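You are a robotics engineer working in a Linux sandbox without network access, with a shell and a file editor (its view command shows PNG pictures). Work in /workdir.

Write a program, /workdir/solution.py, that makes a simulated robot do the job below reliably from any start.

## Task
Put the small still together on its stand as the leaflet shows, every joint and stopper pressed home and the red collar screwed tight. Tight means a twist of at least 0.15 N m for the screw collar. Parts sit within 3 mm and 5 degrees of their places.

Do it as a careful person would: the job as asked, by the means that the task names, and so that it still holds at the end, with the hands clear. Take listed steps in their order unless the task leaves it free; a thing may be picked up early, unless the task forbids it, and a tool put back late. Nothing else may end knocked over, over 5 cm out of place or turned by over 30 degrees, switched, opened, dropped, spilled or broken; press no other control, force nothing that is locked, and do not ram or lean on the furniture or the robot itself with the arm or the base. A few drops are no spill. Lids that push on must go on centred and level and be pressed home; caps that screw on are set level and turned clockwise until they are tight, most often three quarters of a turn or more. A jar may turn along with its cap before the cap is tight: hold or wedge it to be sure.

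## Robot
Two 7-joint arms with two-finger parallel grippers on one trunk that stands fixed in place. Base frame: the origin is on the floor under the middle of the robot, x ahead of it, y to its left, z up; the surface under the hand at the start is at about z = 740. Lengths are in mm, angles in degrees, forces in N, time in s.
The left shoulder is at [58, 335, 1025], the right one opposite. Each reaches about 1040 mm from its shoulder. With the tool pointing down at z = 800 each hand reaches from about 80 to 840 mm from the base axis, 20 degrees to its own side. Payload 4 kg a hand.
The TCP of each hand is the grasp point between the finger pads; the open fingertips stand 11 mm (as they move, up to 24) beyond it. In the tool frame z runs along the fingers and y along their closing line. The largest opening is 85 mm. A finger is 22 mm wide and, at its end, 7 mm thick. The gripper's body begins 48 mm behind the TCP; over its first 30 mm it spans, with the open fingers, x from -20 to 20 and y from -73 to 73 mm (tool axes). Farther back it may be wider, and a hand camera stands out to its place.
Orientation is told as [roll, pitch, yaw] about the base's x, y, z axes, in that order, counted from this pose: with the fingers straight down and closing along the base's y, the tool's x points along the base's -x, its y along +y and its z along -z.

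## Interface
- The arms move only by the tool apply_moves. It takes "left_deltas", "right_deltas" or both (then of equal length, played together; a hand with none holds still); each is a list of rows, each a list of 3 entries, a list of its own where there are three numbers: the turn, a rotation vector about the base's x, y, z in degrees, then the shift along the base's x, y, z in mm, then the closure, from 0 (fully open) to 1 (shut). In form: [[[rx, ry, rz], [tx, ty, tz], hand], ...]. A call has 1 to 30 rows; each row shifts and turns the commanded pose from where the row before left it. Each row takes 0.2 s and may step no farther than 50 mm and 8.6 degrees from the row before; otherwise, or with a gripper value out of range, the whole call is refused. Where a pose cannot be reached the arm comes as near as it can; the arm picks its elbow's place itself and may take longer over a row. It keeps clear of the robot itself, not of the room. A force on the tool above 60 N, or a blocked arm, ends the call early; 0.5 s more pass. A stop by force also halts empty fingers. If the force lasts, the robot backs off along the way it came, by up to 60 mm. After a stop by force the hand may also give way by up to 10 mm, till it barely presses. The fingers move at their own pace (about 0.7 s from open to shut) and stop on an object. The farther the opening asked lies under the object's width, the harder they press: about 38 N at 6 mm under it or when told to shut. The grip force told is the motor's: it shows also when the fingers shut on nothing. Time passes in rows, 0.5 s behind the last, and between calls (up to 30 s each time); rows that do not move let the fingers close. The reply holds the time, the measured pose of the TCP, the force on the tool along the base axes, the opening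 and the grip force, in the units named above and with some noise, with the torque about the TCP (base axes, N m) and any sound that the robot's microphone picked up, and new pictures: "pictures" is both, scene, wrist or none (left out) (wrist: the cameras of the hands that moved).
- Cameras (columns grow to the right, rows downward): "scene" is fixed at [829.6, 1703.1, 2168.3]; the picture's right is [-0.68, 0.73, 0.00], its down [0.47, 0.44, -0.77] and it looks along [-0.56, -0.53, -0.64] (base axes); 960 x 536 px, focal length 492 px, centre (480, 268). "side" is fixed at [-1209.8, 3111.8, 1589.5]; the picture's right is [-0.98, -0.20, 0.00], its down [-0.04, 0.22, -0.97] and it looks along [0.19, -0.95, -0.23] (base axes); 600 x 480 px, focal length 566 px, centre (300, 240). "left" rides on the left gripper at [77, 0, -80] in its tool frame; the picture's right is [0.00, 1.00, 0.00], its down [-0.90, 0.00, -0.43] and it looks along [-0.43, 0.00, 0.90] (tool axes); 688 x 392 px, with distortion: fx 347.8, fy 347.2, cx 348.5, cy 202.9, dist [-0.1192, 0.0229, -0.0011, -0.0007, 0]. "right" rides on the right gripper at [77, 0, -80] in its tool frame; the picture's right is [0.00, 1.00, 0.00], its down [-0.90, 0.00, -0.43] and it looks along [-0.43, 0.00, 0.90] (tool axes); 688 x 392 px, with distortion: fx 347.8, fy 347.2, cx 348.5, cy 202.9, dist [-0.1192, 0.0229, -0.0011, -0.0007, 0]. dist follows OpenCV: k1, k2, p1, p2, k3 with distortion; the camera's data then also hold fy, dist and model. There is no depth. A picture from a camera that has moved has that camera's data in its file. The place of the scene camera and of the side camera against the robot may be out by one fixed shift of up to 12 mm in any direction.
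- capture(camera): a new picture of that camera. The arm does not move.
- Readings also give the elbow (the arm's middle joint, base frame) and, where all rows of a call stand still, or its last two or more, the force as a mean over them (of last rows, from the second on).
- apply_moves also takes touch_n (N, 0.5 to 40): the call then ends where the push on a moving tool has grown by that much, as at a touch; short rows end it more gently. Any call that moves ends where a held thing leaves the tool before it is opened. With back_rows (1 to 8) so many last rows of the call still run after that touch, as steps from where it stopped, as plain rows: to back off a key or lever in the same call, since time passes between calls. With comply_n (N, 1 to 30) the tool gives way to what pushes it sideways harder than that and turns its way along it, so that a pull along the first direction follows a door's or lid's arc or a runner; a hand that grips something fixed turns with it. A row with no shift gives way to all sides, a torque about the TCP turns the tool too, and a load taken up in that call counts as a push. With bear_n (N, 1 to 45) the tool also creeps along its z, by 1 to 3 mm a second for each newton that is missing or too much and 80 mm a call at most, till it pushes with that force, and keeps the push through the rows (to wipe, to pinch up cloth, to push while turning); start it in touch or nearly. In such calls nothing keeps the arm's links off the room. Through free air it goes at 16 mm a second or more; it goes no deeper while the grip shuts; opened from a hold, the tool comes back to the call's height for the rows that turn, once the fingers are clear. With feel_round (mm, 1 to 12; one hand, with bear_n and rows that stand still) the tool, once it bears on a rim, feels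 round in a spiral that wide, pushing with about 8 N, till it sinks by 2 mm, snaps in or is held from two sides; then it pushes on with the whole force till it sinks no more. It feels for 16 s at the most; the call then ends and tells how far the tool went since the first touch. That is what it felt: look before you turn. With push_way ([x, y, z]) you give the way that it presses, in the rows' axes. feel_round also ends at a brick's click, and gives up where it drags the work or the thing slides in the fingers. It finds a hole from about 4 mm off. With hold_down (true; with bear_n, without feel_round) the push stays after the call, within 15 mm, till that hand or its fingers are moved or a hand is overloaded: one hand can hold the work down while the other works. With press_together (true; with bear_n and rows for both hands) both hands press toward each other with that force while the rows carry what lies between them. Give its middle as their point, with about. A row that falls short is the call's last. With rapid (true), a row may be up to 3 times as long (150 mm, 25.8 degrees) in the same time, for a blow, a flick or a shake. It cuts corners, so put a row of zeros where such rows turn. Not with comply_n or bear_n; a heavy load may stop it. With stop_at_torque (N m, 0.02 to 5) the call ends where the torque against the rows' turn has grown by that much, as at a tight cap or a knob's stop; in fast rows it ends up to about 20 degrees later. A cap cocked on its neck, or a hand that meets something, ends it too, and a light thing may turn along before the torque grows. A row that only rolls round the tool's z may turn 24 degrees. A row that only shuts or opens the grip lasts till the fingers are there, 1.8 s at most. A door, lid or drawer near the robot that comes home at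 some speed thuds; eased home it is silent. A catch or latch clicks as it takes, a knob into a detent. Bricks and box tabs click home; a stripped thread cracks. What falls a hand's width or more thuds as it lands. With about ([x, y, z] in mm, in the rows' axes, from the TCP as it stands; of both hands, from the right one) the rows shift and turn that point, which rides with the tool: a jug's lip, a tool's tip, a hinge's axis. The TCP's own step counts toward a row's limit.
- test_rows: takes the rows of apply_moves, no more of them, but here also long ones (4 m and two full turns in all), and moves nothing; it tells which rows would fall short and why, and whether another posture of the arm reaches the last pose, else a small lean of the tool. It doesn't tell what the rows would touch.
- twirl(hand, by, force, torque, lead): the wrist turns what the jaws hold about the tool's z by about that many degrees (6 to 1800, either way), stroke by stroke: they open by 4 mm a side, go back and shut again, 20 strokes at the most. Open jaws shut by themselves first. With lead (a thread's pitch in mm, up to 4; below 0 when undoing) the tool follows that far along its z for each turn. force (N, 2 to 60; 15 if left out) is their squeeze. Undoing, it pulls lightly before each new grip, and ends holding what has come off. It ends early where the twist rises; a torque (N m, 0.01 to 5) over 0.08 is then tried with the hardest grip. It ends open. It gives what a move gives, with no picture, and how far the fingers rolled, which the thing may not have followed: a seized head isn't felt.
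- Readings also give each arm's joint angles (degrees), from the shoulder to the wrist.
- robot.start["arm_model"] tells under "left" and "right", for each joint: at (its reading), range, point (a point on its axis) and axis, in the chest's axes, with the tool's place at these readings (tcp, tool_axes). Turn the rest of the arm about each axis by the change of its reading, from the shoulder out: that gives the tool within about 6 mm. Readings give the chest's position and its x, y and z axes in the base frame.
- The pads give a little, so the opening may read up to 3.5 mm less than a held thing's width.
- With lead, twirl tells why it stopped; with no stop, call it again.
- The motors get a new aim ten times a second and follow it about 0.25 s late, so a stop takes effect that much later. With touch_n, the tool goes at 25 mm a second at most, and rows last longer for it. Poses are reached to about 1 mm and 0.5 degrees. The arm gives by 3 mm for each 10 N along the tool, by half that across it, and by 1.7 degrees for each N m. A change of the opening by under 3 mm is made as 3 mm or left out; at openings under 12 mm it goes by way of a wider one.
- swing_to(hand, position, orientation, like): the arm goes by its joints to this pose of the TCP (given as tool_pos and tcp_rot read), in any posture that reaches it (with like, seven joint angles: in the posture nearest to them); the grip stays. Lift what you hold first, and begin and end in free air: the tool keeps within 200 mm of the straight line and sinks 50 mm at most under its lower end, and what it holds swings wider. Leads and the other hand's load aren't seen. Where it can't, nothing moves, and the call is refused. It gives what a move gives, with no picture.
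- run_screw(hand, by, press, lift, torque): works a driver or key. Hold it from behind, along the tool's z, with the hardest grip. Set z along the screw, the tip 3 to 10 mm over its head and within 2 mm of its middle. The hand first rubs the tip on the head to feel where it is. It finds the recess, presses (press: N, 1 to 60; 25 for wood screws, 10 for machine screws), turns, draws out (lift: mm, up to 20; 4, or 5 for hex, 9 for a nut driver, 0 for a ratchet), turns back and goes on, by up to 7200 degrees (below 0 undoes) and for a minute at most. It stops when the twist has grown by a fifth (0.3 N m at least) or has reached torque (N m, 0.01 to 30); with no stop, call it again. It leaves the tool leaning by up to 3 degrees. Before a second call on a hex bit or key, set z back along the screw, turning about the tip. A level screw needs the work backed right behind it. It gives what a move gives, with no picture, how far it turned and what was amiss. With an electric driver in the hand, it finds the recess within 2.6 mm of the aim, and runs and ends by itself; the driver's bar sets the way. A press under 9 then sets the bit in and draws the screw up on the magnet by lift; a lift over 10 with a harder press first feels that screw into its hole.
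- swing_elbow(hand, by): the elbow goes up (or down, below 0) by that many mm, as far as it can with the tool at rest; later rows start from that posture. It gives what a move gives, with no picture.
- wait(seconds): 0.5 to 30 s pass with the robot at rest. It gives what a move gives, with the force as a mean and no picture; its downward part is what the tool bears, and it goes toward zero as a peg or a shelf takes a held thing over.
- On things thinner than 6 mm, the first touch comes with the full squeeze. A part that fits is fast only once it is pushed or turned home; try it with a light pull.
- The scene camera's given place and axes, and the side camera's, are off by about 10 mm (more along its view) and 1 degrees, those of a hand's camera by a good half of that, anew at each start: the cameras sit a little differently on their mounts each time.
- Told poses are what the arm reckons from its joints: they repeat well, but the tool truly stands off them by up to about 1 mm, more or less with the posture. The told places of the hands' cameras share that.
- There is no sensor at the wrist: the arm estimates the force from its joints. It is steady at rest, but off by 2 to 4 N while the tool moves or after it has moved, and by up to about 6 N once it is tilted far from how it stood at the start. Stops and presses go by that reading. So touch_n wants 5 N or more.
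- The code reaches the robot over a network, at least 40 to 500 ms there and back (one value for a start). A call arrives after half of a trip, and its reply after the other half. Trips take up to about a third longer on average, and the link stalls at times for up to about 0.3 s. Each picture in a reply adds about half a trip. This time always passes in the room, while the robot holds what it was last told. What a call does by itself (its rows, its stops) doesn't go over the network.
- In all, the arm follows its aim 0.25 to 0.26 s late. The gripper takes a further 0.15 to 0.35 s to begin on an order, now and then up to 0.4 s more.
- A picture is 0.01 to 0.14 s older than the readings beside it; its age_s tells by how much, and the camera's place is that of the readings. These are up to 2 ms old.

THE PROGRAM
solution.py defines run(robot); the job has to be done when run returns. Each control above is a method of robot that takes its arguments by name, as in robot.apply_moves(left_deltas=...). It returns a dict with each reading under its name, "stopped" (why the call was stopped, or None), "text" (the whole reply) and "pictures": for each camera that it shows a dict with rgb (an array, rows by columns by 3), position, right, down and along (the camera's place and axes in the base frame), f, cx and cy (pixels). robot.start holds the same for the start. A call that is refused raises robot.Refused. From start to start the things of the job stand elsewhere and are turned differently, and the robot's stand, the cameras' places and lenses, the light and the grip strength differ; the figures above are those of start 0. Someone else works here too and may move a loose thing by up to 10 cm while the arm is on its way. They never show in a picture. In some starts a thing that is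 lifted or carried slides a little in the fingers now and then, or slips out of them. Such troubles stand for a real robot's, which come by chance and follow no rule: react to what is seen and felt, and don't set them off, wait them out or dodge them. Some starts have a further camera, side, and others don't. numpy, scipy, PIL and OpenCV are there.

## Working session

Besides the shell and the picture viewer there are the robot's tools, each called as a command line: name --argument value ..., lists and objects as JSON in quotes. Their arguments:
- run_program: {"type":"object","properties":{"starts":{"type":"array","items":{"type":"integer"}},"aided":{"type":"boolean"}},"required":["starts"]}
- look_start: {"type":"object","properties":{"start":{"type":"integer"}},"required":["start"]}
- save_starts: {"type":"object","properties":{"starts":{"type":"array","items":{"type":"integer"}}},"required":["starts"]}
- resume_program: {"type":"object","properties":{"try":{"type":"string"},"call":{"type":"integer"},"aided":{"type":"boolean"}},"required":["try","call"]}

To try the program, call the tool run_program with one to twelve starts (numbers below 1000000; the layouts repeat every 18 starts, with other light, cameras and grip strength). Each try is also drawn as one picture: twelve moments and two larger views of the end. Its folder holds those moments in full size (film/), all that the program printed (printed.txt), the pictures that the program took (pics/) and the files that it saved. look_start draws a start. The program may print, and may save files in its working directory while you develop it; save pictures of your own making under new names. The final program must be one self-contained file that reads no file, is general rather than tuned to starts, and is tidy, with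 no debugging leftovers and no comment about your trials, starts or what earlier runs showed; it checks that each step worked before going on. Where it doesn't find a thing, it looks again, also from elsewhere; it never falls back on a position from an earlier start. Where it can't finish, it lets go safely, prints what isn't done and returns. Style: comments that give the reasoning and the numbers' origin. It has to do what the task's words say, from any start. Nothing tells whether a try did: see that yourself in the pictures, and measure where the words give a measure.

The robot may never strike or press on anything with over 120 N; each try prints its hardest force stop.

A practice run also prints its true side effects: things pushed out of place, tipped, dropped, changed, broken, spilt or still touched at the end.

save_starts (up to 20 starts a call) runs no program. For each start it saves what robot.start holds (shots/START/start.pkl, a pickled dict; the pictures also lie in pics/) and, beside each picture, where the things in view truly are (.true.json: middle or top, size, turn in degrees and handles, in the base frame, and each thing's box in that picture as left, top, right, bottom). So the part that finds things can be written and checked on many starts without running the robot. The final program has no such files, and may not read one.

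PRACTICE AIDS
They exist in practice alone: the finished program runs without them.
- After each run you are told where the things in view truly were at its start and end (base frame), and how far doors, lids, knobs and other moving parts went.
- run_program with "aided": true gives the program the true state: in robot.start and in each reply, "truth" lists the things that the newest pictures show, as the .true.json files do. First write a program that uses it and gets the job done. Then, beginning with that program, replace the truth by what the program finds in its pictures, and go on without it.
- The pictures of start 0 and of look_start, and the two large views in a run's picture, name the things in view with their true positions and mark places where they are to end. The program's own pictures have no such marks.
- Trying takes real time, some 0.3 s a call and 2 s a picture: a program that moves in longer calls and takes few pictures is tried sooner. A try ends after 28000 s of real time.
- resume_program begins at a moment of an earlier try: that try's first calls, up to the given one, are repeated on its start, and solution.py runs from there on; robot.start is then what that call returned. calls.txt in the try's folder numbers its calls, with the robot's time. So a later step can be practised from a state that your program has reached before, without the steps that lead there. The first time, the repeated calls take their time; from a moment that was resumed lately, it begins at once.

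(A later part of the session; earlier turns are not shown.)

```bash
cd /workdir && cat src/e_vision.py src/f_motion.py
```

```text
# ---------------------------------------------------------------- seeing

class View:
    """One picture of a hand's camera. eye is the object that knows how that camera truly sits."""

    def __init__(self, picture, eye, gap):
        self.rgb, self.eye, self.gap = np.ascontiguousarray(picture["rgb"]), eye, gap
        self.lens = [picture["f"], picture["fy"], picture["cx"], picture["cy"], *picture["dist"]]
        self.told = pose(frame(picture["along"], picture["right"]), picture["position"]) @ inverse(CAMERA)
        self.grey, self.other_arm = eye.grey, Solids()

    @property
    def tool(self):
        return shifted(self.told, self.eye.shift)

    @property
    def camera(self):
        return self.tool @ self.eye.mount

    def project(self, points):
        """Pixels of points, whether they lie in the picture, and the size of a pixel there."""
        fx, fy, cx, cy, k1, k2, p1, p2, _ = self.lens
        C = self.camera
        x, y, depth = np.moveaxis((points - C[:3, 3]) @ C[:3, :3], -1, 0)
        x, y = x / np.maximum(depth, 1), y / np.maximum(depth, 1)
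        r2 = x * x + y * y
        bulge = 1 + k1 * r2 + k2 * r2 * r2
        u = cx + fx * (x * bulge + 2 * p1 * x * y + p2 * (r2 + 2 * x * x))
        v = cy + fy * (y * bulge + 2 * p2 * x * y + p1 * (r2 + 2 * y * y))
        rows, columns = self.rgb.shape[:2]
        inside = (depth > 30) & (r2 < 2.2) & (u > 3) & (v > 3) & (u < columns - 4) & (v < rows - 4)
        return np.stack([u, v], -1), inside, depth / fx

    def sample(self, pixels):
        flat = np.clip(pixels, -9, 2000).reshape(-1, pixels.shape[-2], 2).astype(np.float32)
        parts = [cv2.remap(self.rgb, flat[i:i + 30000], None, cv2.INTER_LINEAR, borderMode=cv2.BORDER_REPLICATE)
                 for i in range(0, len(flat), 30000)]
        return np.concatenate(parts).reshape(pixels.shape[:-1] + (3,)).astype(np.float32)

    def cover(self, solids):
        """The mask of the pixels that these solids cover."""
        fx, fy, cx, cy, *dist = self.lens
        rows, columns = self.rgb.shape[:2]
        pixels = np.dstack(np.meshgrid(np.arange(1.5, columns, 4), np.arange(1.5, rows, 4)))
        rays = cv2.undistortPoints(pixels.reshape(-1, 1, 2), np.array([[fx, 0, cx], [0, fy, cy], [0, 0, 1]]), np.array(dist))
        ends = carry(self.camera, 2000 * np.pad(rays[:, 0], ((0, 0), (0, 1)), constant_values=1))
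        hit = solids.cross(self.camera[:3, 3], ends, grow=1.5).reshape(pixels.shape[:2])
        return cv2.resize(hit.astype(np.float32), (columns, rows)) > 0.2

    def classify(self, bench, covered):
        """Gives each pixel one bit for each colour that it may have, judged against the grey of the bench
        where these solids don't cover it."""
        self.blind = self.cover(hand_solids(self.gap).at(self.tool))
        on_bench = self.cover(bench) & ~self.blind
        light = np.log(cv2.GaussianBlur(self.rgb, (0, 0), 0.8).astype(np.float32) + 10)
        seen = light[::4, ::4][(on_bench & ~self.cover(covered))[::4, ::4]]
        if len(seen) > 500:
            # The table is the most common colour there and is darker than the things that cover it.
            self.eye.grey = np.median(seen[seen.sum(1) <= np.percentile(seen.sum(1), 70)], 0)
        self.grey = self.eye.grey
        light -= self.grey.astype(np.float32)
        bright = light.mean(-1)
        hue = light - bright[..., None]
        strength = np.linalg.norm(hue, axis=-1)
        # Sheen and shadows change the table's brightness slowly, so that is followed from place to place.
        small, plain, around = bright[::4, ::4], ((strength < 0.15) & on_bench)[::4, ::4], 0.0
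        for _ in range(6):
            weight = (plain & (np.abs(small - around) < 0.15)).astype(np.float32)
            around = cv2.GaussianBlur(weight * small, (0, 0), 5) / (cv2.GaussianBlur(weight, (0, 0), 5) + 0.02)
        bright -= cv2.resize(around, bright.shape[::-1])
        # Where one channel is over-exposed, a colour comes out paler and less true.
        pale = (self.rgb.max(-1) > 240) & (self.rgb.min(-1) < 225)
        least = np.maximum(np.where(pale, 0.92, 0.97) * strength, np.where(pale, 0.16, 0.23))
        tests = [hue @ unit(v).astype(np.float32) > np.maximum(least, 0.65 * (name == "copper")) for name, v in HUES.items()]
        tests += [(bright > 0.17) & (strength < 0.25), (bright < -0.25) & (strength < 0.3)]
        self.classes = sum(test.astype(np.uint16) << bit for bit, test in enumerate(tests))
        self.unknown = np.where(on_bench, 0, 0xFFFF).astype(np.uint16)


class Eye:
    """How a hand's camera truly sits on the tool, and how far that arm stands off its told places."""

    def __init__(self):
        self.mount, self.shift, self.grey = CAMERA.copy(), np.zeros(3), np.log([110.0, 115.0, 125.0])


MIX = np.array(list(MIXES.values()), np.float32)


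def find_edges(shape, T, view, reach, screens=None):
    """Looks for the edges of a shape at each of the poses T within reach pixels of where they should be.
    Gives for each edge point its place, its way out, how far out the edge was found, that finding's
    weight, and whether the point can be seen at all."""
    eye = view.camera[:3, 3]
    points, ways, shows, colours, groups = shape.outline(carry(inverse(T), [eye])[:, 0])
    points, ways = points @ np.swapaxes(T[:, :3, :3], 1, 2) + T[:, None, :3, 3], ways @ np.swapaxes(T[:, :3, :3], 1, 2)
    pixels, inside, size = view.project(points)
    shows &= inside
    if screens is not None:
        shows[shows] = ~screens.cross(points[shows], eye, grow=1.0)
    offset, weight = np.zeros((2,) + shows.shape)
    if shows.any():
        step = view.project(points[shows] + size[shows, None] * ways[shows])[0] - pixels[shows]
        line = view.sample(pixels[shows][:, None] + np.arange(-reach - 2, reach + 3)[:, None] * step[:, None])
        # Dividing by the line's own mean takes out the exposure and the colour cast.
        colours = np.broadcast_to(colours, shows.shape)[shows]
        glare = np.log(line[:, -2:].mean(1) + 10).mean(1) > view.grey.mean() + 0.5
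        line = np.einsum("nsc,nc->ns", line, MIX[colours] / (line.mean(1) + 15))
        fall = line[:, :-2] - line[:, 2:]
        # Before the white stand or leaflet, frosted glass may as well be the darker side of its edge.
        either = glare & (colours == COLOURS.index("white")) & bool(shape.rods)
        fall[either] = np.abs(fall[either])
        peak = (fall[:, 1:-1] >= fall[:, :-2]) & (fall[:, 1:-1] >= fall[:, 2:])
        nearness = np.exp(-0.5 * (np.arange(-reach, reach + 1) / (0.5 + 0.6 * reach)) ** 2)
        best = np.argmax(peak * np.minimum(fall[:, 1:-1], 0.6 + 0.1 * fall[:, 1:-1]) * nearness, 1)
        rows = np.arange(len(best))
        a, b, c = (fall[rows, best + k] for k in range(3))
        offset[shows] = (best - reach + np.clip((c - a) / np.maximum(2 * (2 * b - a - c), 1e-3), -0.5, 0.5)) * size[shows]
        weight[shows] = peak[rows, best] * np.clip((b - 0.08) / 0.2, 0, 1)
    return Edges(points, ways, offset, weight, shows, size, groups)


@dataclass
class Edges:
    points: np.ndarray
    ways: np.ndarray
    offset: np.ndarray
    weight: np.ndarray
    shows: np.ndarray
    size: np.ndarray
    groups: np.ndarray

    def agreement(self, within):
        """The weights, lowered where an edge lies more than so many pixels off."""
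        return self.weight / (1 + (self.offset / (within * self.size)) ** 2) ** 2

    def slopes(self, about):
        """How each offset changes with a turn (in radians) about that point and with a shift."""
        return np.concatenate([np.cross(self.points - about[..., None, :], self.ways), self.ways], -1)


def nudged(T, step, about):
    R = turn(np.degrees(step[..., :3]))
    return pose(R, step[..., 3:] + about - np.einsum("...ij,...j->...i", R, about)) @ T


def twist(T, T0, point):
    """The turn (in radians) from T0 to T and the shift of a point that rides with them."""
    R = T[..., :3, :3] @ np.swapaxes(T0[..., :3, :3], -1, -2)
    return np.concatenate([np.radians(turn_of(R)), (carry(T, [point]) - carry(T0, [point]))[..., 0, :]], -1)


def doubt(tilt, yaw, across, up):
    """The information matrix of a pose that is unsure by so many degrees and mm."""
    return np.diag(1 / np.array([*np.radians([tilt, tilt, yaw]), across, across, up]) ** 2)


def fit(shape, T, views, sure, screens=None, reaches=(6, 4, 3, 2, 2)):
    """Moves each of the poses T till the shape's edges lie on those of the pictures; sure is the
    information on the poses given. Returns the poses, and for each and each group of edges the count
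    of points that agree and of those that could be seen."""
    T0, T = T, T.copy()
    hands = [Solids.union([hand_solids(v.gap).at(v.tool), v.other_arm, screens or Solids()]) for v in views]
    for i, reach in enumerate((*reaches, 1)):
        middle = carry(T, [shape.middle])[:, 0]
        A = np.broadcast_to(sure, (len(T), 6, 6)).copy()
        b = -np.einsum("nij,nj->ni", A, twist(T, T0, shape.middle))
        agree, seen = np.zeros((2, len(T), shape.groups))
        for view, hand in zip(views, hands):
            near = view.project(carry(T, shape.solids.T[:, :3, 3]))[1].any(1)
            if near.any():
                e = find_edges(shape, T[near], view, reach, hand)
                J, w = e.slopes(middle[near]), e.agreement(0.5 + 0.5 * reach) / e.size ** 2
                A[near] += np.swapaxes(J * w[..., None], 1, 2) @ J
                b[near] += np.einsum("npi,np->ni", J, w * e.offset)
                member = np.eye(shape.groups)[e.groups]
                agree[near] += e.agreement(2.0) @ member
                seen[near] += e.shows @ member
        if i == len(reaches):
            return T, agree, seen
        # The small damping keeps ways that no edge tells about, such as a round part's roll, from drifting.
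        T = nudged(T, np.linalg.solve(A + doubt(10, 10, 5, 5), b[..., None])[..., 0], middle)


def best_fit(shape, T, views, sure, screens, tries=np.eye(4)[None]):
    """The best of the fits that start from T, moved by each of the tries, and its share of edges found."""
    found, agree, seen = fit(shape, T @ tries, views, sure, screens, (7, 5, 4, 3, 2, 2))
    score = agree.sum(1) / (seen.sum(1) + 6)
    # Of two fits that are about as good, the one nearer to T is taken.
    best = np.argmax(score - np.abs(carry(found, shape.marks) - carry(T, shape.marks)).max((1, 2)) / 200)
    return found[best], score[best]


class Volume:
    """How well the pictures agree, cell by cell above the table, that a colour is there."""
    CELL = 4.0

    def __init__(self, views, low, high):
        self.views, self.low, self.layers = views, np.array(low, float), {}
        self.grid = np.stack(np.meshgrid(*(np.arange(a, b, self.CELL) for a, b in zip(low, high)), indexing="ij"), -1)

    def layer(self, colour, height):
        """The score of each cell in the layer with that number, from 0 to 1."""
        if colour.startswith("not "):
            return 1 - self.layer(colour[4:], height)
        if height not in self.layers:
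            points = np.dstack([self.grid, np.full(self.grid.shape[:2], height * self.CELL)])
            self.layers[height] = bits = []
            for view in self.views:
                pixels, inside, _ = view.project(points)
                u, v = np.round(pixels[inside]).astype(int).T
                bits.append((inside, view.classes[v, u] & ~view.unknown[v, u], ~view.unknown[v, u]))
        if (colour, height) not in self.layers:
            yes, known = np.zeros((2,) + self.grid.shape[:2], np.float32)
            for inside, classes, told in self.layers[height]:
                yes[inside] += classes >> COLOURS.index(colour) & 1
                known[inside] += told >> COLOURS.index(colour) & 1
            self.layers[colour, height] = cv2.GaussianBlur((yes + 0.1) / (known + 0.3), (3, 3), 0.6)
        return self.layers[colour, height]

    def guesses(self, shape, rest, yaws, taken, count=8):
        """The most likely places of a shape that rests in this way and doesn't run through what is taken,
        each with the share of probes met."""
        if np.abs(carry(rest, shape.marks)[:, :2]).max() < 1:
            yaws = np.array([0, 45.0])  # an upright round part is the same all round
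        local, turned = np.array([p for p, _ in shape.probes], float), spin(yaws) @ rest
        heights = np.round(carry(rest, local)[:, 2] / self.CELL).astype(int)
        layers = [self.layer(colour, h) for (_, colour), h in zip(shape.probes, heights)]
        wanted = np.array([colour in COLOURS for _, colour in shape.probes])
        scores, poses = [], []
        # Three probes take turns to lead, since the place of one may be hidden.
        for lead in np.flatnonzero(wanted)[np.unique(np.linspace(0, wanted.sum() - 8, 3).astype(int) // 4 * 4)]:
            cells, first = np.argwhere(layers[lead] > 0.45), carry(turned, local[[lead]]) * (1, 1, 0)
            cells = cells[taken.distance(np.c_[self.low + cells * self.CELL, np.full(len(cells), heights[lead] * self.CELL)], 2) > 0]
            met = np.zeros((2, len(cells), len(yaws)), np.float32)
            for k, offset in enumerate(np.round((carry(turned, local) - first)[..., :2] / self.CELL).swapaxes(0, 1)):
                i, j = np.moveaxis(np.clip(cells[:, None] + offset.astype(int), 0, np.array(layers[k].shape) - 1), -1, 0)
                met[int(wanted[k])] += layers[k][i, j] / np.sum(wanted == wanted[k])
            cell, yaw = np.unravel_index(np.argsort(-met[0] * met[1], axis=None)[:1500], met[0].shape)
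            scores.append(met.prod(0)[cell, yaw])
            poses.append(shifted(turned[yaw], np.pad(self.low + cells[cell] * self.CELL, ((0, 0), (0, 1))) - first[yaw, 0]))
        T = np.concatenate(poses)
        marks, found = carry(T, shape.marks), []
        score = np.concatenate(scores) * (taken.distance(carry(T, shape.core), 1).min(1) > -4)
        while len(found) < count and score.max(initial=0) > 0.2:
            k = np.argmax(score)
            found.append((score[k], T[k]))
            score = score * (np.linalg.norm(marks - marks[k], axis=-1).max(-1) > 9)
        return found


def calibrate(views, things, reaches=(8, 6, 4, 3, 2, 2, 2)):
    """Fits both cameras' mounts, both arms' shifts and the poses of these things (pairs of shape and
    pose) to all views at once. The hand's own fingers tell where its camera sits, the things seen from
    several places how it is turned. Returns the poses."""
    eyes = list({id(v.eye): v.eye for v in views}.values())
    poses = [T for _, T in things]
    count = 9 * len(eyes) + 6 * len(things)
    for reach in reaches:
        A, b = np.zeros((count, count)), np.zeros(count)
        for view in views:
            k, R, place = 9 * eyes.index(view.eye), view.tool[:3, :3], view.camera[:3, 3]
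            hand = hand_solids(view.gap).at(view.tool)
            for i, (shape, T) in enumerate([(finger_shape(view.gap), view.tool), *zip((s for s, _ in things), poses)]):
< truncated lines 267-394 >
...0, 18, 26, 34)]
        balls += [(x, s * (y + out), tip - z, 9) for x in (-11, 0, 11) for out, z in ((9.2, 46), (23, 52))]
        balls += [(x, s * (y + 20 + (85 - gap) * k), tip - z, 12) for x in (-8, 8) for k, z in ((0.1, 68), (0.2, 88))]
    balls += [(x, y, -76, 11) for x in (-9, 9) for y in (-18, 0, 18)]
    balls += [(0, 0, -z, r) for z, r in ((108, 42), (135, 42), (170, 42), (210, 44), (250, 48))]
    # The camera on its stalk, and the housing that stands out behind it.
    balls += [(80, -10, -95, 20), (80, 10, -95, 20), (53, 0, -110, 13), *((52, y, -150, 24) for y in (-28, 0, 28))]
    return np.array(balls)


def part_balls(name):
    """A part as a row of balls inside each of its pieces and small ones round both rims of it."""
    balls = []
    for r in PARTS[name].rods:
        length, R = np.linalg.norm(r.b - r.a), frame(r.b - r.a, [0.8, 0.6, 0.01])
        size, around = min(max(r.ra, r.rb), length / 2), level(np.linspace(0, 360, 3 + int(r.rb / 2.5), endpoint=False)) @ R.T
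        balls += [(*p, size) for p in np.linspace(r.a + size * R[:, 2], r.b - size * R[:, 2], int(np.ceil(length / 15)))]
        balls += [(*p, 1.0) for p in (*(r.a + (r.ra - 1) * around), *(r.b + (r.rb - 1) * around))]
    return np.array(balls)


def room_for(balls, T, solids, far=40.0):
    """The least distance to the solids of the balls, carried by each of the poses."""
    T, best = np.asarray(T), [[]]
    for some in np.array_split(T.reshape(-1, 4, 4), 1 + T.size * len(balls) // 1_000_000):
        best.append((solids.distance(carry(some, balls[:, :3]), far + 50) - balls[:, 3]).min(-1))
    return np.minimum(np.concatenate(best), far).reshape(T.shape[:-2])


def between(T0, T1, share):
    """Poses at these shares of the straight way from T0 to T1."""
    share = np.asarray(share, float)[..., None]
    return pose(turn(share * turn_of(T1[:3, :3] @ T0[:3, :3].T)) @ T0[:3, :3], T0[:3, 3] + share * (T1[:3, 3] - T0[:3, 3]))


class Arm:
    """One arm with its hand and camera. All poses here are true ones: told poses plus the eye's shift."""
    SWIVELS = np.array([0, 20, -20, 45, -45, 70, -70.0])
    STIFFNESS = 1.6  # N for each mm that the aim lies beyond a touch, as measured on the bench

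    def __init__(self, robot, side):
        self.robot, self.side, self.sign = robot, side, 1 if side == "left" else -1
        self.kin, self.eye, self.other = Kinematics(robot.start, side), Eye(), None
        self.closure, self.lag, self.random = 0.0, np.zeros(3), np.random.default_rng(0)
        self.holds, self.grip = None, None  # a part's name and its pose in the tool
        self.claim = Solids()  # the room that its next moves need
        self.heard, self.unloaded = 0, 0.0  # the snaps in its replies; the upward force read before a touch
        self.note(robot.start)

    def note(self, reply):
        self.told, self.q = told_pose(reply, self.side), np.array(reply[self.side + "_joint angles"], float)
        self.gap, self.force = reply[self.side + "_finger_gap"], np.array(reply[self.side + "_wrist_force"])

    def call(self, control, **arguments):
        """Runs one of the robot's controls, listens for joints that snap home and watches over what both hands hold."""
        try:
            reply = getattr(self.robot, control)(**arguments)
        except self.robot.Refused as refusal:
            raise NoWay(f"{control} was refused: {refusal}") from None
        self.heard += sum(line.count("snap") for line in reply["text"].splitlines() if line.startswith("heard"))
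        if control == "capture":
            return reply
        self.note(reply)
        self.other.note(reply)
        for arm in (self, self.other):
            # Fingers that get to the opening asked of them hold nothing.
            if arm.holds and arm.gap < OPEN * (1 - arm.closure) + 0.6:
                name, arm.holds = arm.holds, None
                raise Trouble(f"the {name} slipped out of the fingers")
        # A thing also "leaves the tool" where it only slides, or where both fingertips had pressed on it.
        if reply["stopped"] and control != "twirl" and not any(why in reply["stopped"] for why in ("was asked", "left the tool")):
            raise Trouble(f"the {self.side} arm was {reply['stopped']}")
        return reply

    @property
    def snaps(self):
        return self.heard + self.other.heard

    @property
    def T(self):
        return shifted(self.told, self.eye.shift + self.lag)

    def view(self):
        view = View(self.call("capture", camera=self.side)["pictures"][self.side], self.eye, self.gap)
        # The told places of tool and camera differ by one shift, which is averaged here.
        self.lag += 0.3 * (view.told[:3, 3] - self.told[:3, 3] - self.lag)
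        return view

    def rows(self, rows, **options):
        """Plays rows of a turn and a shift each; tells whether they ended at a touch."""
        rows = [[[float(v) for v in rotation], [float(v) for v in shift], float(self.closure)] for rotation, shift in rows]
        return bool(self.call("apply_moves", **{self.side + "_deltas": rows}, **options)["stopped"])

    def move(self, T, step=20.0, touch=None):
        """Goes straight to T in rows of at most that many mm, or till the push on the tool has grown by
        touch N. Tells whether it stopped short; after a touch the arm lets up."""
        rotation, shift = turn_of(T[:3, :3] @ self.T[:3, :3].T), T[:3, 3] - self.T[:3, 3]
        # A turn of one degree moves the ends of a held part by up to 1.5 mm.
        count = int(max(1, np.ceil(np.linalg.norm(shift) / step), np.ceil(np.linalg.norm(rotation) / min(6, step / 1.5))))
        return any(self.rows([(rotation / count, shift / count)] * min(30, count - done), **{"touch_n": touch} if touch else {})
                   for done in range(0, count, 30))

    def settle(self, T):
        """Goes to T and makes up for what the arm falls short."""
        for _ in range(3):
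            self.move(T, step=8)
            if np.linalg.norm(T[:3, 3] - self.T[:3, 3]) < 0.25:
                break
        self.unloaded = self.force[2]

    def press(self, force, give, step=3.0):
        """From a touch, pushes down till something snaps home, that force is met or the tool has sunk by
        give, and lets up again."""
        top, snaps, pushed = self.T[2, 3], self.snaps, 0.0
        while self.snaps == snaps and self.force[2] - self.unloaded < force and top - self.T[2, 3] < give and pushed < give + force:
            more = np.clip((force + 1 - self.force[2] + self.unloaded) / self.STIFFNESS, 1, step)
            self.rows([(NONE, -more * Z), (NONE, NONE), (NONE, NONE)])
            pushed += more
        # First the arm's own give is taken back, then that of the glassware.
        self.rows([(NONE, (pushed - top + self.T[2, 3] - 0.5) / 3 * Z)] * 3)
        for _ in range(3):
            if self.force[2] - self.unloaded > 4:
                self.rows([(NONE, min(2, (self.force[2] - self.unloaded - 1) / self.STIFFNESS) * Z), (NONE, NONE)])

    def set_gap(self, gap):
        self.closure = float(np.clip(1 - gap / OPEN, 0, 1))
        self.rows([(NONE, NONE)])

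    def swing(self, q, T=None, piece=60):
        """Goes by the joints to q, in pieces short enough for swing_to to keep to that line."""
        q0, count = self.q, int(np.ceil(np.abs(q - self.q).max() / piece + 1e-6))
        for i in range(1, count + 1):
            like = q0 + (q - q0) * i / count
            goal = shifted(T, -self.eye.shift - self.lag) if T is not None and i == count else self.kin.forward(like)[0]
            try:
                aim = dict(hand=self.side, position=goal[:3, 3].tolist(), orientation=told_angles(goal), like=like.tolist())
                if self.call("swing_to", **aim)["stopped"]:
                    self.call("swing_to", **aim)
            except NoWay:
                if piece < 20:
                    raise
                return self.swing(q, T, piece / 4)

    def solids(self, *without, q=None):
        """The arm as it stands, or as it would in the posture q."""
        T, joints, _ = self.kin.forward(self.q if q is None else q)
        T, joints = self.T if q is None else T, joints[[1, 3, 5]]
        links = [Solids.cylinder(a - 50 * unit(b - a), b + 50 * unit(b - a), 55) for a, b in zip(joints, joints[1:])]
        held = [PARTS[self.holds].solids.at(T @ self.grip)] if self.holds not in (None, *without) else []
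        camera = Solids.union([Solids.box((35, -22, -118), (97, 22, -78)), Solids.box((30, -44, -170), (72, 44, -130))])
        return Solids.union([*links, hand_solids(self.gap).at(T), camera.at(T), *held])

    def sweep(self, q, way):
        """All that the arm takes up as it goes through these poses from the posture q."""
        return Solids.union(self.solids(q=(q := self.kin.follow(q, T)[0])) for T in way)

    def balls(self):
        """The hand and what it holds."""
        if not self.holds:
            return hand_balls(self.gap)
        held = part_balls(self.holds)
        return np.concatenate([hand_balls(self.gap), np.c_[carry(self.grip, held[:, :3]), held[:, 3]]])

    def link_room(self, q, solids):
        """The least distance of upper arm and forearm to the solids, and of the hand to the arm's own foot."""
        T, points, _ = self.kin.forward(q)
        share = np.linspace(0.25, 1, 4)[:, None]
        links = np.concatenate([points[..., [i], :] + share * (points[..., [i + 2], :] - points[..., [i], :]) for i in (1, 3)], -2)
        foot = Solids.cylinder(self.kin.shoulder - 300 * Z, self.kin.shoulder + 80 * Z, 70)
        own = foot.distance(carry(T, [(0, 0, z) for z in (0, -100, -200, -300)])).min(-1) - 60
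        return np.minimum(solids.distance(links, 160).min(-1) - 55, own)

    def rooms(self, q, solids):
        """For each posture, the distance to the solids of each ball and last of the links, up to 40 mm."""
        balls = self.balls()
        each = solids.distance(carry(self.kin.forward(q)[0], balls[:, :3]), 90) - balls[:, 3]
        return np.minimum(np.concatenate([each, self.link_room(q, solids)[..., None] - 10], -1), 40)

    def room(self, q, solids):
        return self.rooms(q, solids).min(-1)

    def strain(self, T):
        """A quick guess at the cost that reach() would find for each pose."""
        swivel, flip = (a.ravel() for a in np.meshgrid(self.SWIVELS, (1, -1)))
        q, ok = self.kin.postures(T[..., None, :, :], swivel, flip)
        return np.where(ok & (self.kin.slack(q) > 9), np.abs(swivel) / 30 + self.awkward(q), np.inf).min(-1)

    def awkward(self, q):
        # Near a joint's end the arm would swing its elbow out by itself; a straight wrist spins.
        return np.maximum(0, 30 - self.kin.slack(q)) / 6 + np.maximum(0, 25 - np.abs(q[..., 5])) / 5

    def reach(self, ways, solids):
        """For each way (n x k poses, gone through by straight moves) the best posture at its first pose,
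        and that posture's cost, which is infinite where there is none."""
        swivel, flip = (a.ravel() for a in np.meshgrid(self.SWIVELS, (1, -1)))
        q, ok = self.kin.postures(ways[:, :1], swivel, flip)
        way, kind = np.nonzero(ok)
        cost, now = np.abs(swivel[kind]) / 30, q[way, kind]
        first = now = self.kin.follow(now, ways[way, 0])[0] if len(way) else now
        for k in range(ways.shape[1] if len(way) else 0):
            now, fine = self.kin.follow(now, ways[way, k])
            slack, room = self.kin.slack(now), self.link_room(now, solids)
            hard = self.awkward(now) + np.maximum(0, 70 - room) / 20
            cost = cost + np.where(fine & (slack > 9) & (room > 30), hard / ways.shape[1], np.inf)
        costs = np.full(ok.shape, np.inf)
        costs[way, kind], q[way, kind] = cost, first
        best = np.arange(len(q)), np.argmin(costs + np.abs(q - self.q).sum(-1) / 400, 1)
        return q[best], costs[best]

    def path(self, goal, solids):
        """Postures that lead to the goal by straight lines in the joints, clear of the solids."""
        ends = np.array([self.q, goal])
        spare = self.rooms(ends, solids) - 2

        def free(a, b):
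            q = np.linspace(a, b, 2 + int(np.abs(b - a).max() / 1.5))
            # Each ball keeps 25 mm, but less near an end where it has less itself.
            away = np.maximum(0, np.abs(q[:, None] - ends).max(-1, keepdims=True) - 4)
            need = np.minimum(25, (spare + 0.8 * away).min(1))
            return np.all(self.rooms(q[::6], solids) >= need[::6]) and np.all(self.rooms(q, solids) >= need)
        if free(*ends):
            return [goal]
        # A tree grows from either end, mostly toward postures with the hand raised, till the two meet.
        random, trees = self.random, [[(q, None)] for q in ends]
        for attempt in range(400):
            tree, other = trees[attempt % 2], trees[1 - attempt % 2]
            aim = ends[0] + random.uniform(-0.1, 1.1) * (ends[1] - ends[0]) + random.normal(0, 8 + attempt / 8, 7)
            aim = np.clip(aim - [0, random.uniform(0, 25), 0, 0, 0, 0, 0], self.kin.low + 10, self.kin.high - 10)
            near = min(tree, key=lambda node: np.linalg.norm(node[0] - aim))
            aim = near[0] + (aim - near[0]) * min(1, random.uniform(15, 70) / np.abs(aim - near[0]).max())
            if self.kin.slack(aim) > 5 and free(near[0], aim):
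                tree.append((aim, near))
                meet = min(other, key=lambda node: np.linalg.norm(node[0] - aim))
                if free(aim, meet[0]):
                    break
        else:
            raise NoWay(f"no free way for the {self.side} arm")

        def trail(node):
            return [node[0], *trail(node[1])] if node else []
        steps = trail(tree[-1])[::-1] + trail(meet)
        steps, short = steps if tree is trees[0] else steps[::-1], []
        while len(steps) > 1:
            steps = steps[next(i for i in range(len(steps) - 1, 0, -1) if i == 1 or free(steps[0], steps[i])):]
            short.append(steps[0])
        return short

    def back_off(self, solids):
        """Draws the hand back along its fingers till it is clear, as far as the arm reaches."""
        way = self.T @ pose(p=-np.outer(np.arange(20, 121, 10.0), Z))
        q, reached = self.kin.follow(np.tile(self.q, (len(way), 1)), way, 6)
        way = way[:max(1, np.cumprod(reached & (self.kin.slack(q) > 6)).sum())]
        T = way[np.argmax(room_for(self.balls(), way, solids, 28))]
        if self.move(T, step=8):
            self.move(T, step=8)
        self.claim = Solids()

    def travel(self, q, T, solids):
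        """Goes to the pose T in the posture q; where room is short there, it comes down from above."""
        over, reached = self.kin.follow(q, shifted(T, 35 * Z))
        roomier = reached and self.room(over, solids) - 5 > self.room(q, solids) < 25
        for step in self.path(over, solids) if roomier else self.path(q, solids)[:-1]:
            self.swing(step)
        self.swing(q, T)
```

```bash
cd /workdir && sed -n 262,374p src/e_vision.py; sed -n 1,25p src/f_motion.py; cat src/g_plan.py
```

```text
        A, b = np.zeros((count, count)), np.zeros(count)
        for view in views:
            k, R, place = 9 * eyes.index(view.eye), view.tool[:3, :3], view.camera[:3, 3]
            hand = hand_solids(view.gap).at(view.tool)
            for i, (shape, T) in enumerate([(finger_shape(view.gap), view.tool), *zip((s for s, _ in things), poses)]):
                e = find_edges(shape, T[None], view, reach, hand if i else None)
                J = np.zeros((e.offset.shape[1], count))
                J[:, k:k + 6] = -(e.slopes(place[None])[0].reshape(-1, 2, 3) @ R).reshape(-1, 6)
                if i:
                    J[:, k + 6:k + 9] = -e.ways[0]
                    J[:, 9 * len(eyes) + 6 * i - 6:][:, :6] = e.slopes(T[None, :3, 3])[0]
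                w = (e.agreement(0.5 + 0.5 * reach) / e.size ** 2)[0]
                A, b = A + (J.T * w) @ J, b + (J.T * w) @ e.offset[0]
        for n, eye in enumerate(eyes):
            # The task gives about 6 mm and 0.6 degrees for a mount and 1 mm for an arm.
            k = 9 * n
            A[k:k + 9, k:k + 9] += block_diag(doubt(0.6, 0.6, 6, 6), np.eye(3) * 2)
            b[k:k + 9] -= np.concatenate([doubt(0.6, 0.6, 6, 6) @ twist(eye.mount, CAMERA, (0, 0, 0)), 2 * eye.shift])
        for n, T in enumerate(poses):
            k = 9 * len(eyes) + 6 * n
            # The first thing stands on the table, whose height fixes how far the cameras sit behind the fingers.
            sure = doubt(0.02, 5, 10, 10 if n else 0.05)
            A[k:k + 6, k:k + 6] += sure
            b[k:k + 6] -= sure @ np.append(np.cross(Z, T[:3, 2]), (T[2, 3] - TABLE) * Z)
        step = np.linalg.solve(A, b)
        for n, eye in enumerate(eyes):
            eye.mount = nudged(eye.mount, step[9 * n:9 * n + 6], eye.mount[:3, 3])
            eye.shift = eye.shift + step[9 * n + 6:9 * n + 9]
        poses = [nudged(T, s, T[:3, 3]) for T, s in zip(poses, step[9 * len(eyes):].reshape(-1, 6))]
    return poses


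def rough_mount(views):
    """A first guess at a camera's place from its views of the fingers: the shift, out of all within 28 mm,
    that puts most of their edges on edges of the pictures. Gives the share of those edges."""
    eye = views[0].eye
    for span, step, reach in ((28, 4.0, 7), (4, 1.0, 3)):
        shifts = np.array(list(itertools.product(np.arange(-span, span + step, step), repeat=3)))
        edges = [find_edges(finger_shape(view.gap), view.tool @ pose(p=-shifts), view, reach) for view in views]
        share = np.concatenate([e.agreement(1.5 * reach) for e in edges], 1).mean(1)
        eye.mount = shifted(eye.mount, shifts[np.argmax(share)])
    return share.max()


def resting(name, tilt, roll, floor):
    """The pose in which a part, rolled about its z and then tilted, touches a level floor."""
    R = turn([0, tilt, 0]) @ turn([0, 0, roll])
    return pose(R, (0, 0, floor - (PARTS[name].hull @ R.T)[:, 2].min()))


def usual_rests(name, table):
    """The ways in which a part stands or lies by itself, on the table or in its rack."""
    rests = [resting(name, *way, table) for way in [(0, 0), *RESTS.get(name, [] if name in SQUAT else [(90, 0)])]]
    return rests + ([pose(p=(0, 0, table + IN_RACK[name]))] if name in IN_RACK else [])


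def odd_rests(name, table):
    """All other ways, in steps that the edge fit can bridge: leaning, or up on something."""
    rolls = np.arange(0, 360, 30.0) if name in BRANCHED else [0.0]
    return [resting(name, tilt, roll, table + up)
            for tilt in np.arange(0, 181, 15.0) for roll in (rolls if 0 < tilt < 180 else [0.0]) for up in (0, 8, 16, 24)]


def colour_match(shape, T, views):
    """For each pose, the share of its probes that show their colour in the views."""
    points = carry(T, [p for p, colour in shape.probes if colour in COLOURS])
    bits = np.array([COLOURS.index(colour) for _, colour in shape.probes if colour in COLOURS])
    yes, known = np.zeros((2, len(T)))
    for view in views:
        pixels, inside, _ = view.project(points)
        u, v = np.moveaxis(np.round(pixels * inside[..., None]).astype(int), -1, 0)
        inside &= ~view.blind[v, u]
        yes += (inside * (view.classes[v, u] >> bits & 1)).sum(1)
        known += inside.sum(1)
    return yes / (known + 1)


def search(shape, volume, rests, sure, screens=None, taken=Solids(), yaws=np.arange(0, 360, 5.0), most=24):
    """Poses of a shape in the volume's views, the best first, each with a score from 0 to 1."""
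    guesses = sorted((g for rest in rests for g in volume.guesses(shape, rest, yaws, taken)), key=lambda g: -g[0])
    if not guesses:
        return []
    T0 = np.array([T for _, T in guesses[:most]])
    T, agree, seen = fit(shape, T0, volume.views, sure, screens)
    # A fit that had to leave its rest by far has taken another thing for this one.
    strain = np.einsum("ni,ij,nj->n", *(lambda t: (t, sure, t))(twist(T, T0, shape.middle)))
    score = np.exp(np.log((agree + 1) / (seen + 6)).mean(1)) * np.sqrt(colour_match(shape, T, volume.views)) / (1 + strain / 60)
    return [(score[i], T[i]) for i in np.argsort(-score)]


def share_out(candidates):
    """Picks from these triples of score, name and pose one for each part, so that no two run through each
    other and the sum of the scores is highest. The frosted joints of all glass parts look alike, so a
    part that explains more of them counts for more."""
    worth = np.array([score * (1 + 0.3 * PARTS[name].groups) for score, name, _ in candidates])
    clash = np.array([[name == other for _, other, _ in candidates] for _, name, _ in candidates])
    cores = [carry(T, PARTS[name].core) for _, name, T in candidates]
    for row, (_, name, T) in zip(clash, candidates):
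        depth = PARTS[name].solids.at(T).distance(np.concatenate(cores), 1)
        row |= np.minimum.reduceat(depth, np.cumsum([0, *map(len, cores[:-1])])) < -2
    clash, order = clash | clash.T, list(np.argsort(-worth))

    def greedy(order):
        chosen, free = [], np.ones(len(worth), bool)
        for k in order:
            if free[k]:
                chosen, free = [*chosen, k], free & ~clash[k]
        return chosen
    best = greedy(order)
    # Each candidate in turn is given the first choice.
    for k in order:
        best = max(best, greedy([k, *best, *order]), key=lambda chosen: worth[chosen].sum())
    return [candidates[k] for k in best]


# ---------------------------------------------------------------- moving

class Trouble(Exception):
    """A step didn't work out; the text says how."""


class NoWay(Trouble):
    """No free way was found; the arm stands in free air."""


def hand_balls(*gaps):
    """The hand at these openings as balls (x, y, z, radius) in the tool frame; the fingertips' corners are sharp."""
    balls = []
    for gap, s in itertools.product(gaps, (1, -1)):
        tip, y = fingertip(gap), gap / 2
        balls += [(x, s * (y + 3.75), tip - z, 3.75) for x in (-7.3, 0, 7.3) for z in (3.75, 11, 18, 26, 34)]
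        balls += [(x, s * (y + out), tip - 0.3, 0.3) for x in (-10.7, 0, 10.7) for out in (0.3, 6.8)]
        balls += [(x, s * (y + 9.5), tip - z, 4.5) for x in (-4, 4) for z in (10, 18, 26, 34)]
        balls += [(x, s * (y + out), tip - z, 9) for x in (-11, 0, 11) for out, z in ((9.2, 46), (23, 52))]
        balls += [(x, s * (y + 20 + (85 - gap) * k), tip - z, 12) for x in (-8, 8) for k, z in ((0.1, 68), (0.2, 88))]
    balls += [(x, y, -76, 11) for x in (-9, 9) for y in (-18, 0, 18)]
    balls += [(0, 0, -z, r) for z, r in ((108, 42), (135, 42), (170, 42), (210, 44), (250, 48))]
    # The camera on its stalk, and the housing that stands out behind it.


# ---------------------------------------------------------------- choosing grasps
# Costs have no unit: 1 is about as bad as a tool that leans by 60 degrees, or 8 mm less room than one would like.

BACK = 50.0  # how far a hand starts behind its grasp, and lifts a part before it carries it
HOVER = 14.0  # a part is lined up this far above the mouth that it goes into


@dataclass
class Grasps:
    """Tool poses in a part's frame, with the width held, the opening on the way there and a cost."""
    T: np.ndarray
    width: np.ndarray
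    opening: np.ndarray
    cost: np.ndarray

    def __getitem__(self, which):
        return Grasps(self.T[which], self.width[which], self.opening[which], self.cost[which])

    def by_size(self):
        for width, opening in set(zip(self.width, self.opening)):
            yield width, opening, np.flatnonzero((self.width == width) & (self.opening == opening))


@dataclass
class Move:
    """A way to take a part from where it is to the pose goal."""
    arm: Arm
    grasp: Grasps
    goal: np.ndarray
    cost: float


def distinct(T):
    """The different ones among the poses, and which of these each pose is."""
    keys = np.round(T[..., :3, :].reshape(-1, 12) + 0.003, 2) @ np.sqrt(np.arange(2.5, 14))
    _, first, which = np.unique(keys, return_index=True, return_inverse=True)
    return T.reshape(-1, 4, 4)[first], which.reshape(T.shape[:-2])


def across(length, width):
    """Grasps that close along y on a handle that runs up the z axis, and their costs. Each slants against
    the handle, which at some place crosses the pads' middle line at some depth behind their tips."""
    tip = fingertip(width)
    slant, place, depth, flip = (a.ravel() for a in np.meshgrid(
        np.radians(np.arange(0, 181, 15)), np.arange(length + 6, -7, -max(3.0, length / 9)), (1, 4, 8, 12, 17), (1, -1)))
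    z = -np.stack([np.sin(slant), 0 * slant, np.cos(slant)], -1)
    G = distinct(pose(frame(z, np.cross(np.outer(flip, Y), z)), np.outer(place, Z) - (tip - depth)[:, None] * z))[0]
    x, _, behind = np.moveaxis(carry(inverse(G), np.outer(np.arange(0.25, length, 0.5), Z)) - tip * Z, -1, 0)
    touch = (np.abs(x) < 10.5) & (behind < -0.5) & (behind > -36)
    line = 0.5 * touch.sum(1)
    # A long line of touch in the pads' outer half holds best.
    off = np.hypot(*(np.sum(touch * v, 1) / (2 * line + 1e-9) for v in (x, behind + 11)))
    holds = line > min(3.9, 0.42 * length)
    return G[holds], (np.maximum(0, 16 - line) / 8 + off / 15)[holds]


def grasps(name, T):
    """All grasps of a part at T that come from above and close within 30 degrees of level."""
    shape, handles, found = PARTS[name], [], []
    for r in (shape.rods[k] for k in HANDLES[name]):
        up = T[2, :3] if angle_between(T[2, :3], r.b - r.a) % 172 > 8 else X
        handles.append((pose(frame(r.b - r.a, up), r.a) @ spin(np.arange(0, 360, 15.0)), np.linalg.norm(r.b - r.a),
                        r.ra + r.rb, 1.5 * (r.ra != r.rb or r.b[0] == 45)))
    if name in ENDS:
        low, high, radius = ENDS[name]
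        up = unit(T[2, :3] * (1, 1, 0) + 1e-6 * X)
        handles.append((pose(frame(up, np.cross(Z, up)), (low + high) / 2 * Z - radius * up) @ spin(np.array([0, 180.0])),
                        2 * radius, high - low, 1.0))
    for frames, length, width, dislike in handles:
        G, cost = across(length, width)
        G = frames[:, None] @ G
        lever = np.linalg.norm(carry(G, [(0, 0, fingertip(width) - 11)])[..., 0, :] - shape.middle, axis=-1)
        roll, down = np.abs(T[2] @ G)[..., 1], -(T[2] @ G)[..., 2]
        able, cost = (roll < 0.53) & (down > -0.1), cost + dislike + lever / 80 + 2 * roll
        # The fingers come 6 mm off either side, or where there is no room for that, 3 mm.
        found += [(G[able], np.full(able.sum(), width), np.full(able.sum(), width + spare), cost[able] + extra)
                  for spare, extra in ((12, 0.0), (6, 1.5))]
    return Grasps(*(np.concatenate(column) for column in zip(*found)))


def tilt_cost(tool_z):
    return (np.degrees(np.arccos(np.clip(-tool_z, -1, 1))) / 60) ** 2


def pick_way(T):
    """The tool's poses on the way to the grasp T and up from it."""
    return np.array([*(T @ pose(p=-back * Z) for back in (BACK, 30, 15, 6, 0)), *(shifted(T, up * Z) for up in (10, 25, BACK))])


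def place_way(T, rise):
    """The tool's poses on the way down to T from that much higher, and back out from there."""
    return np.array([*(shifted(T, up * Z) for up in np.linspace(rise, 0, 6)), *(T @ pose(p=-back * Z) for back in (6, 15, 25))])


class Planner:
    """Finds out how a part can be moved among the other things."""

    def __init__(self, name, arms, bench, things, shunned):
        self.name, self.arms, self.bench, self.things, self.shunned = name, arms, bench, things, shunned

    def costs(self, grasps, places):
        """For each arm, grasp and pose of the part, what it costs to have the hand there."""
        costs = np.full((len(self.arms), len(grasps.T), len(places)), np.inf)
        for width, opening, some in grasps.by_size():
            T, which = distinct(places @ grasps.T[some, None])
            balls, cost = hand_balls(width, opening), np.full((len(self.arms), len(T)), np.inf)
            able = np.flatnonzero(room_for(balls, T, self.bench, 5) > 1.0)
            room = room_for(balls, T[able], self.things, 12)
            able, room = able[room > 0.8], room[room > 0.8]
            # An arm that reaches over to the other side crowds the other arm.
            cost[:, able] = [arm.strain(T[able]) + np.maximum(0, -arm.sign * T[able, 1, 3]) / 250 for arm in self.arms]
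            cost[:, able] += (12 - room) / 8 + tilt_cost(T[able, 2, 2])
            # A hand that lies nearly flat on the table leaves its body too little room.
            cost += 8 * ((T[:, 2, 2] > -0.45) & (T[:, 2, 3] < TABLE + 45))
            for bad in self.shunned:
                cost += 3 * (np.abs((T - bad) * (60, 60, 60, 1)).max((1, 2)) < 20)
            costs[:, some] = cost[:, which]
        return costs

    def batches(self, T, goals):
        """The grasps that the hand can make on the part itself, the most promising first, each batch
        with the least that a move by one of them can cost."""
        every = grasps(self.name, T)
        ups = np.unique(np.round(goals[:, 2, :3], 2), axis=0)
        least = every.cost + tilt_cost(every.T[:, :3, 2] @ T[2, :3]) + tilt_cost(every.T[:, :3, 2] @ ups.T).min(1)
        for batch in np.split(np.argsort(least), 300 * 2 ** np.arange(8)):
            some = every[batch]
            able = np.zeros(len(batch), bool)
            for width, opening, i in some.by_size():
                i = i[room_for(hand_balls(width), T @ some.T[i], self.bench, 5) > 1.0]
                able[i] = room_for(hand_balls(width + 1.5, opening), some.T[i], PARTS[self.name].solids, 5) > 0
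                # An open finger that is still close to a branch or a nipple may catch on it as it leaves.
                spare = min(5, (opening - width) / 2)
                some.cost[i] += spare - room_for(hand_balls(opening), some.T[i], PARTS[self.name].solids, spare)
            if able.any():
                yield some[able], least[batch[0]]

    def guess(self, starts, goals, worst=9.0):
        """For each of several starts that differ by place and heading alone, about what a move from there costs."""
        best = np.full(len(starts), np.inf)
        for some, least in self.batches(starts[0], goals):
            if least + 1 > min(worst, np.median(best), best.min() + 2):
                break
            costs = some.cost + self.costs(some, goals).min(2)
            few = np.argsort(costs.min(0))[:200]
            best = np.minimum(best, (costs[:, few, None] + self.costs(some[few], starts)).min((0, 1)))
        return best

    def move(self, T, goals, rise, dislike=0.0, worst=16.0):
        """The cheapest Move from T to one of the goals, coming down from rise above it, or None.
        With no rise, the part is only held."""
        best = Move(None, None, None, worst)
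        # The less a part is turned, the shorter is its way through the air.
        dislike = dislike + np.linalg.norm(turn_of(goals[:, :3, :3] @ T[:3, :3].T), axis=1) / 300
        for some, least in self.batches(T, goals):
            if least + 1 + np.min(dislike) > best.cost:
                break
            first = some.cost + self.costs(some, T[None])[..., 0]
            able = (first < best.cost).any(0)
            costs = first[:, able, None] + self.costs(some[able], goals) + dislike
            for _ in range(40):
                if costs.min(initial=np.inf) > best.cost:
                    break
                best = min(best, self.try_cheapest(costs, some[able], T, goals, rise), key=lambda move: move.cost)
        return best if best.arm else None

    def by_way_of(self, T, places, dislike, goals, rise, worst):
        """The cheapest Move to one of these places from which another leads on to the goals, or None.
        Its cost is that of both."""
        onward, sure = self.guess(places, goals), np.zeros(len(places), bool)
        for _ in range(8):
            move = self.move(T, places, HOVER, dislike + onward, worst)
            if not move:
                return None
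            k = np.argmin(np.abs(places - move.goal).sum((1, 2)))
            if sure[k]:
                return move
            then = self.move(move.goal, goals, rise)
            sure[k], extra = True, then.cost - onward[k] if then else np.inf
            if extra < 1:
                return move
            # Places with the same heading are most likely as much worse than they seemed.
            alike = np.abs(places - move.goal)[:, :3, :3].max((1, 2)) < 0.01
            onward += np.where(alike & ~sure, min(extra, 6), 0)
            onward[k] += extra
        return None

    def try_cheapest(self, costs, some, T, goals, rise):
        """Goes through the whole ways of the cheapest entry in costs, and takes it out."""
        a, g, k = np.unravel_index(np.argmin(costs), costs.shape)
        move, grasp = Move(self.arms[a], some[g], goals[k], costs[a, g, k]), some.T[g]
        world = Solids.union([self.bench, self.things])
        for at, way, empty, others in ((T, pick_way(T @ grasp)[:None if rise else 5], slice(5), T[None]),
                                       (goals[k], place_way(goals[k] @ grasp, rise), slice(6, None), goals)):
            clear = min(room_for(hand_balls(some.opening[g]), way[empty], Solids.union([world, PARTS[self.name].solids.at(at)])).min(),
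                        room_for(hand_balls(some.width[g]), way, world).min()) > 0.5
            extra = max(0, move.arm.reach(way[None], world)[1][0] - move.arm.strain(at @ grasp)) if clear else np.inf
            move.cost += extra
            if extra > 0.5:
                # What is wrong with this pose is most likely wrong with those right beside it, too.
                apart = np.abs((others @ some.T[:, None] - at @ grasp) * (60, 60, 60, 1)).max((-1, -2))
                costs[a] += np.where(apart < (12 if clear else 2), extra, 0)
        costs[a, g, k] = np.inf
        return move
```

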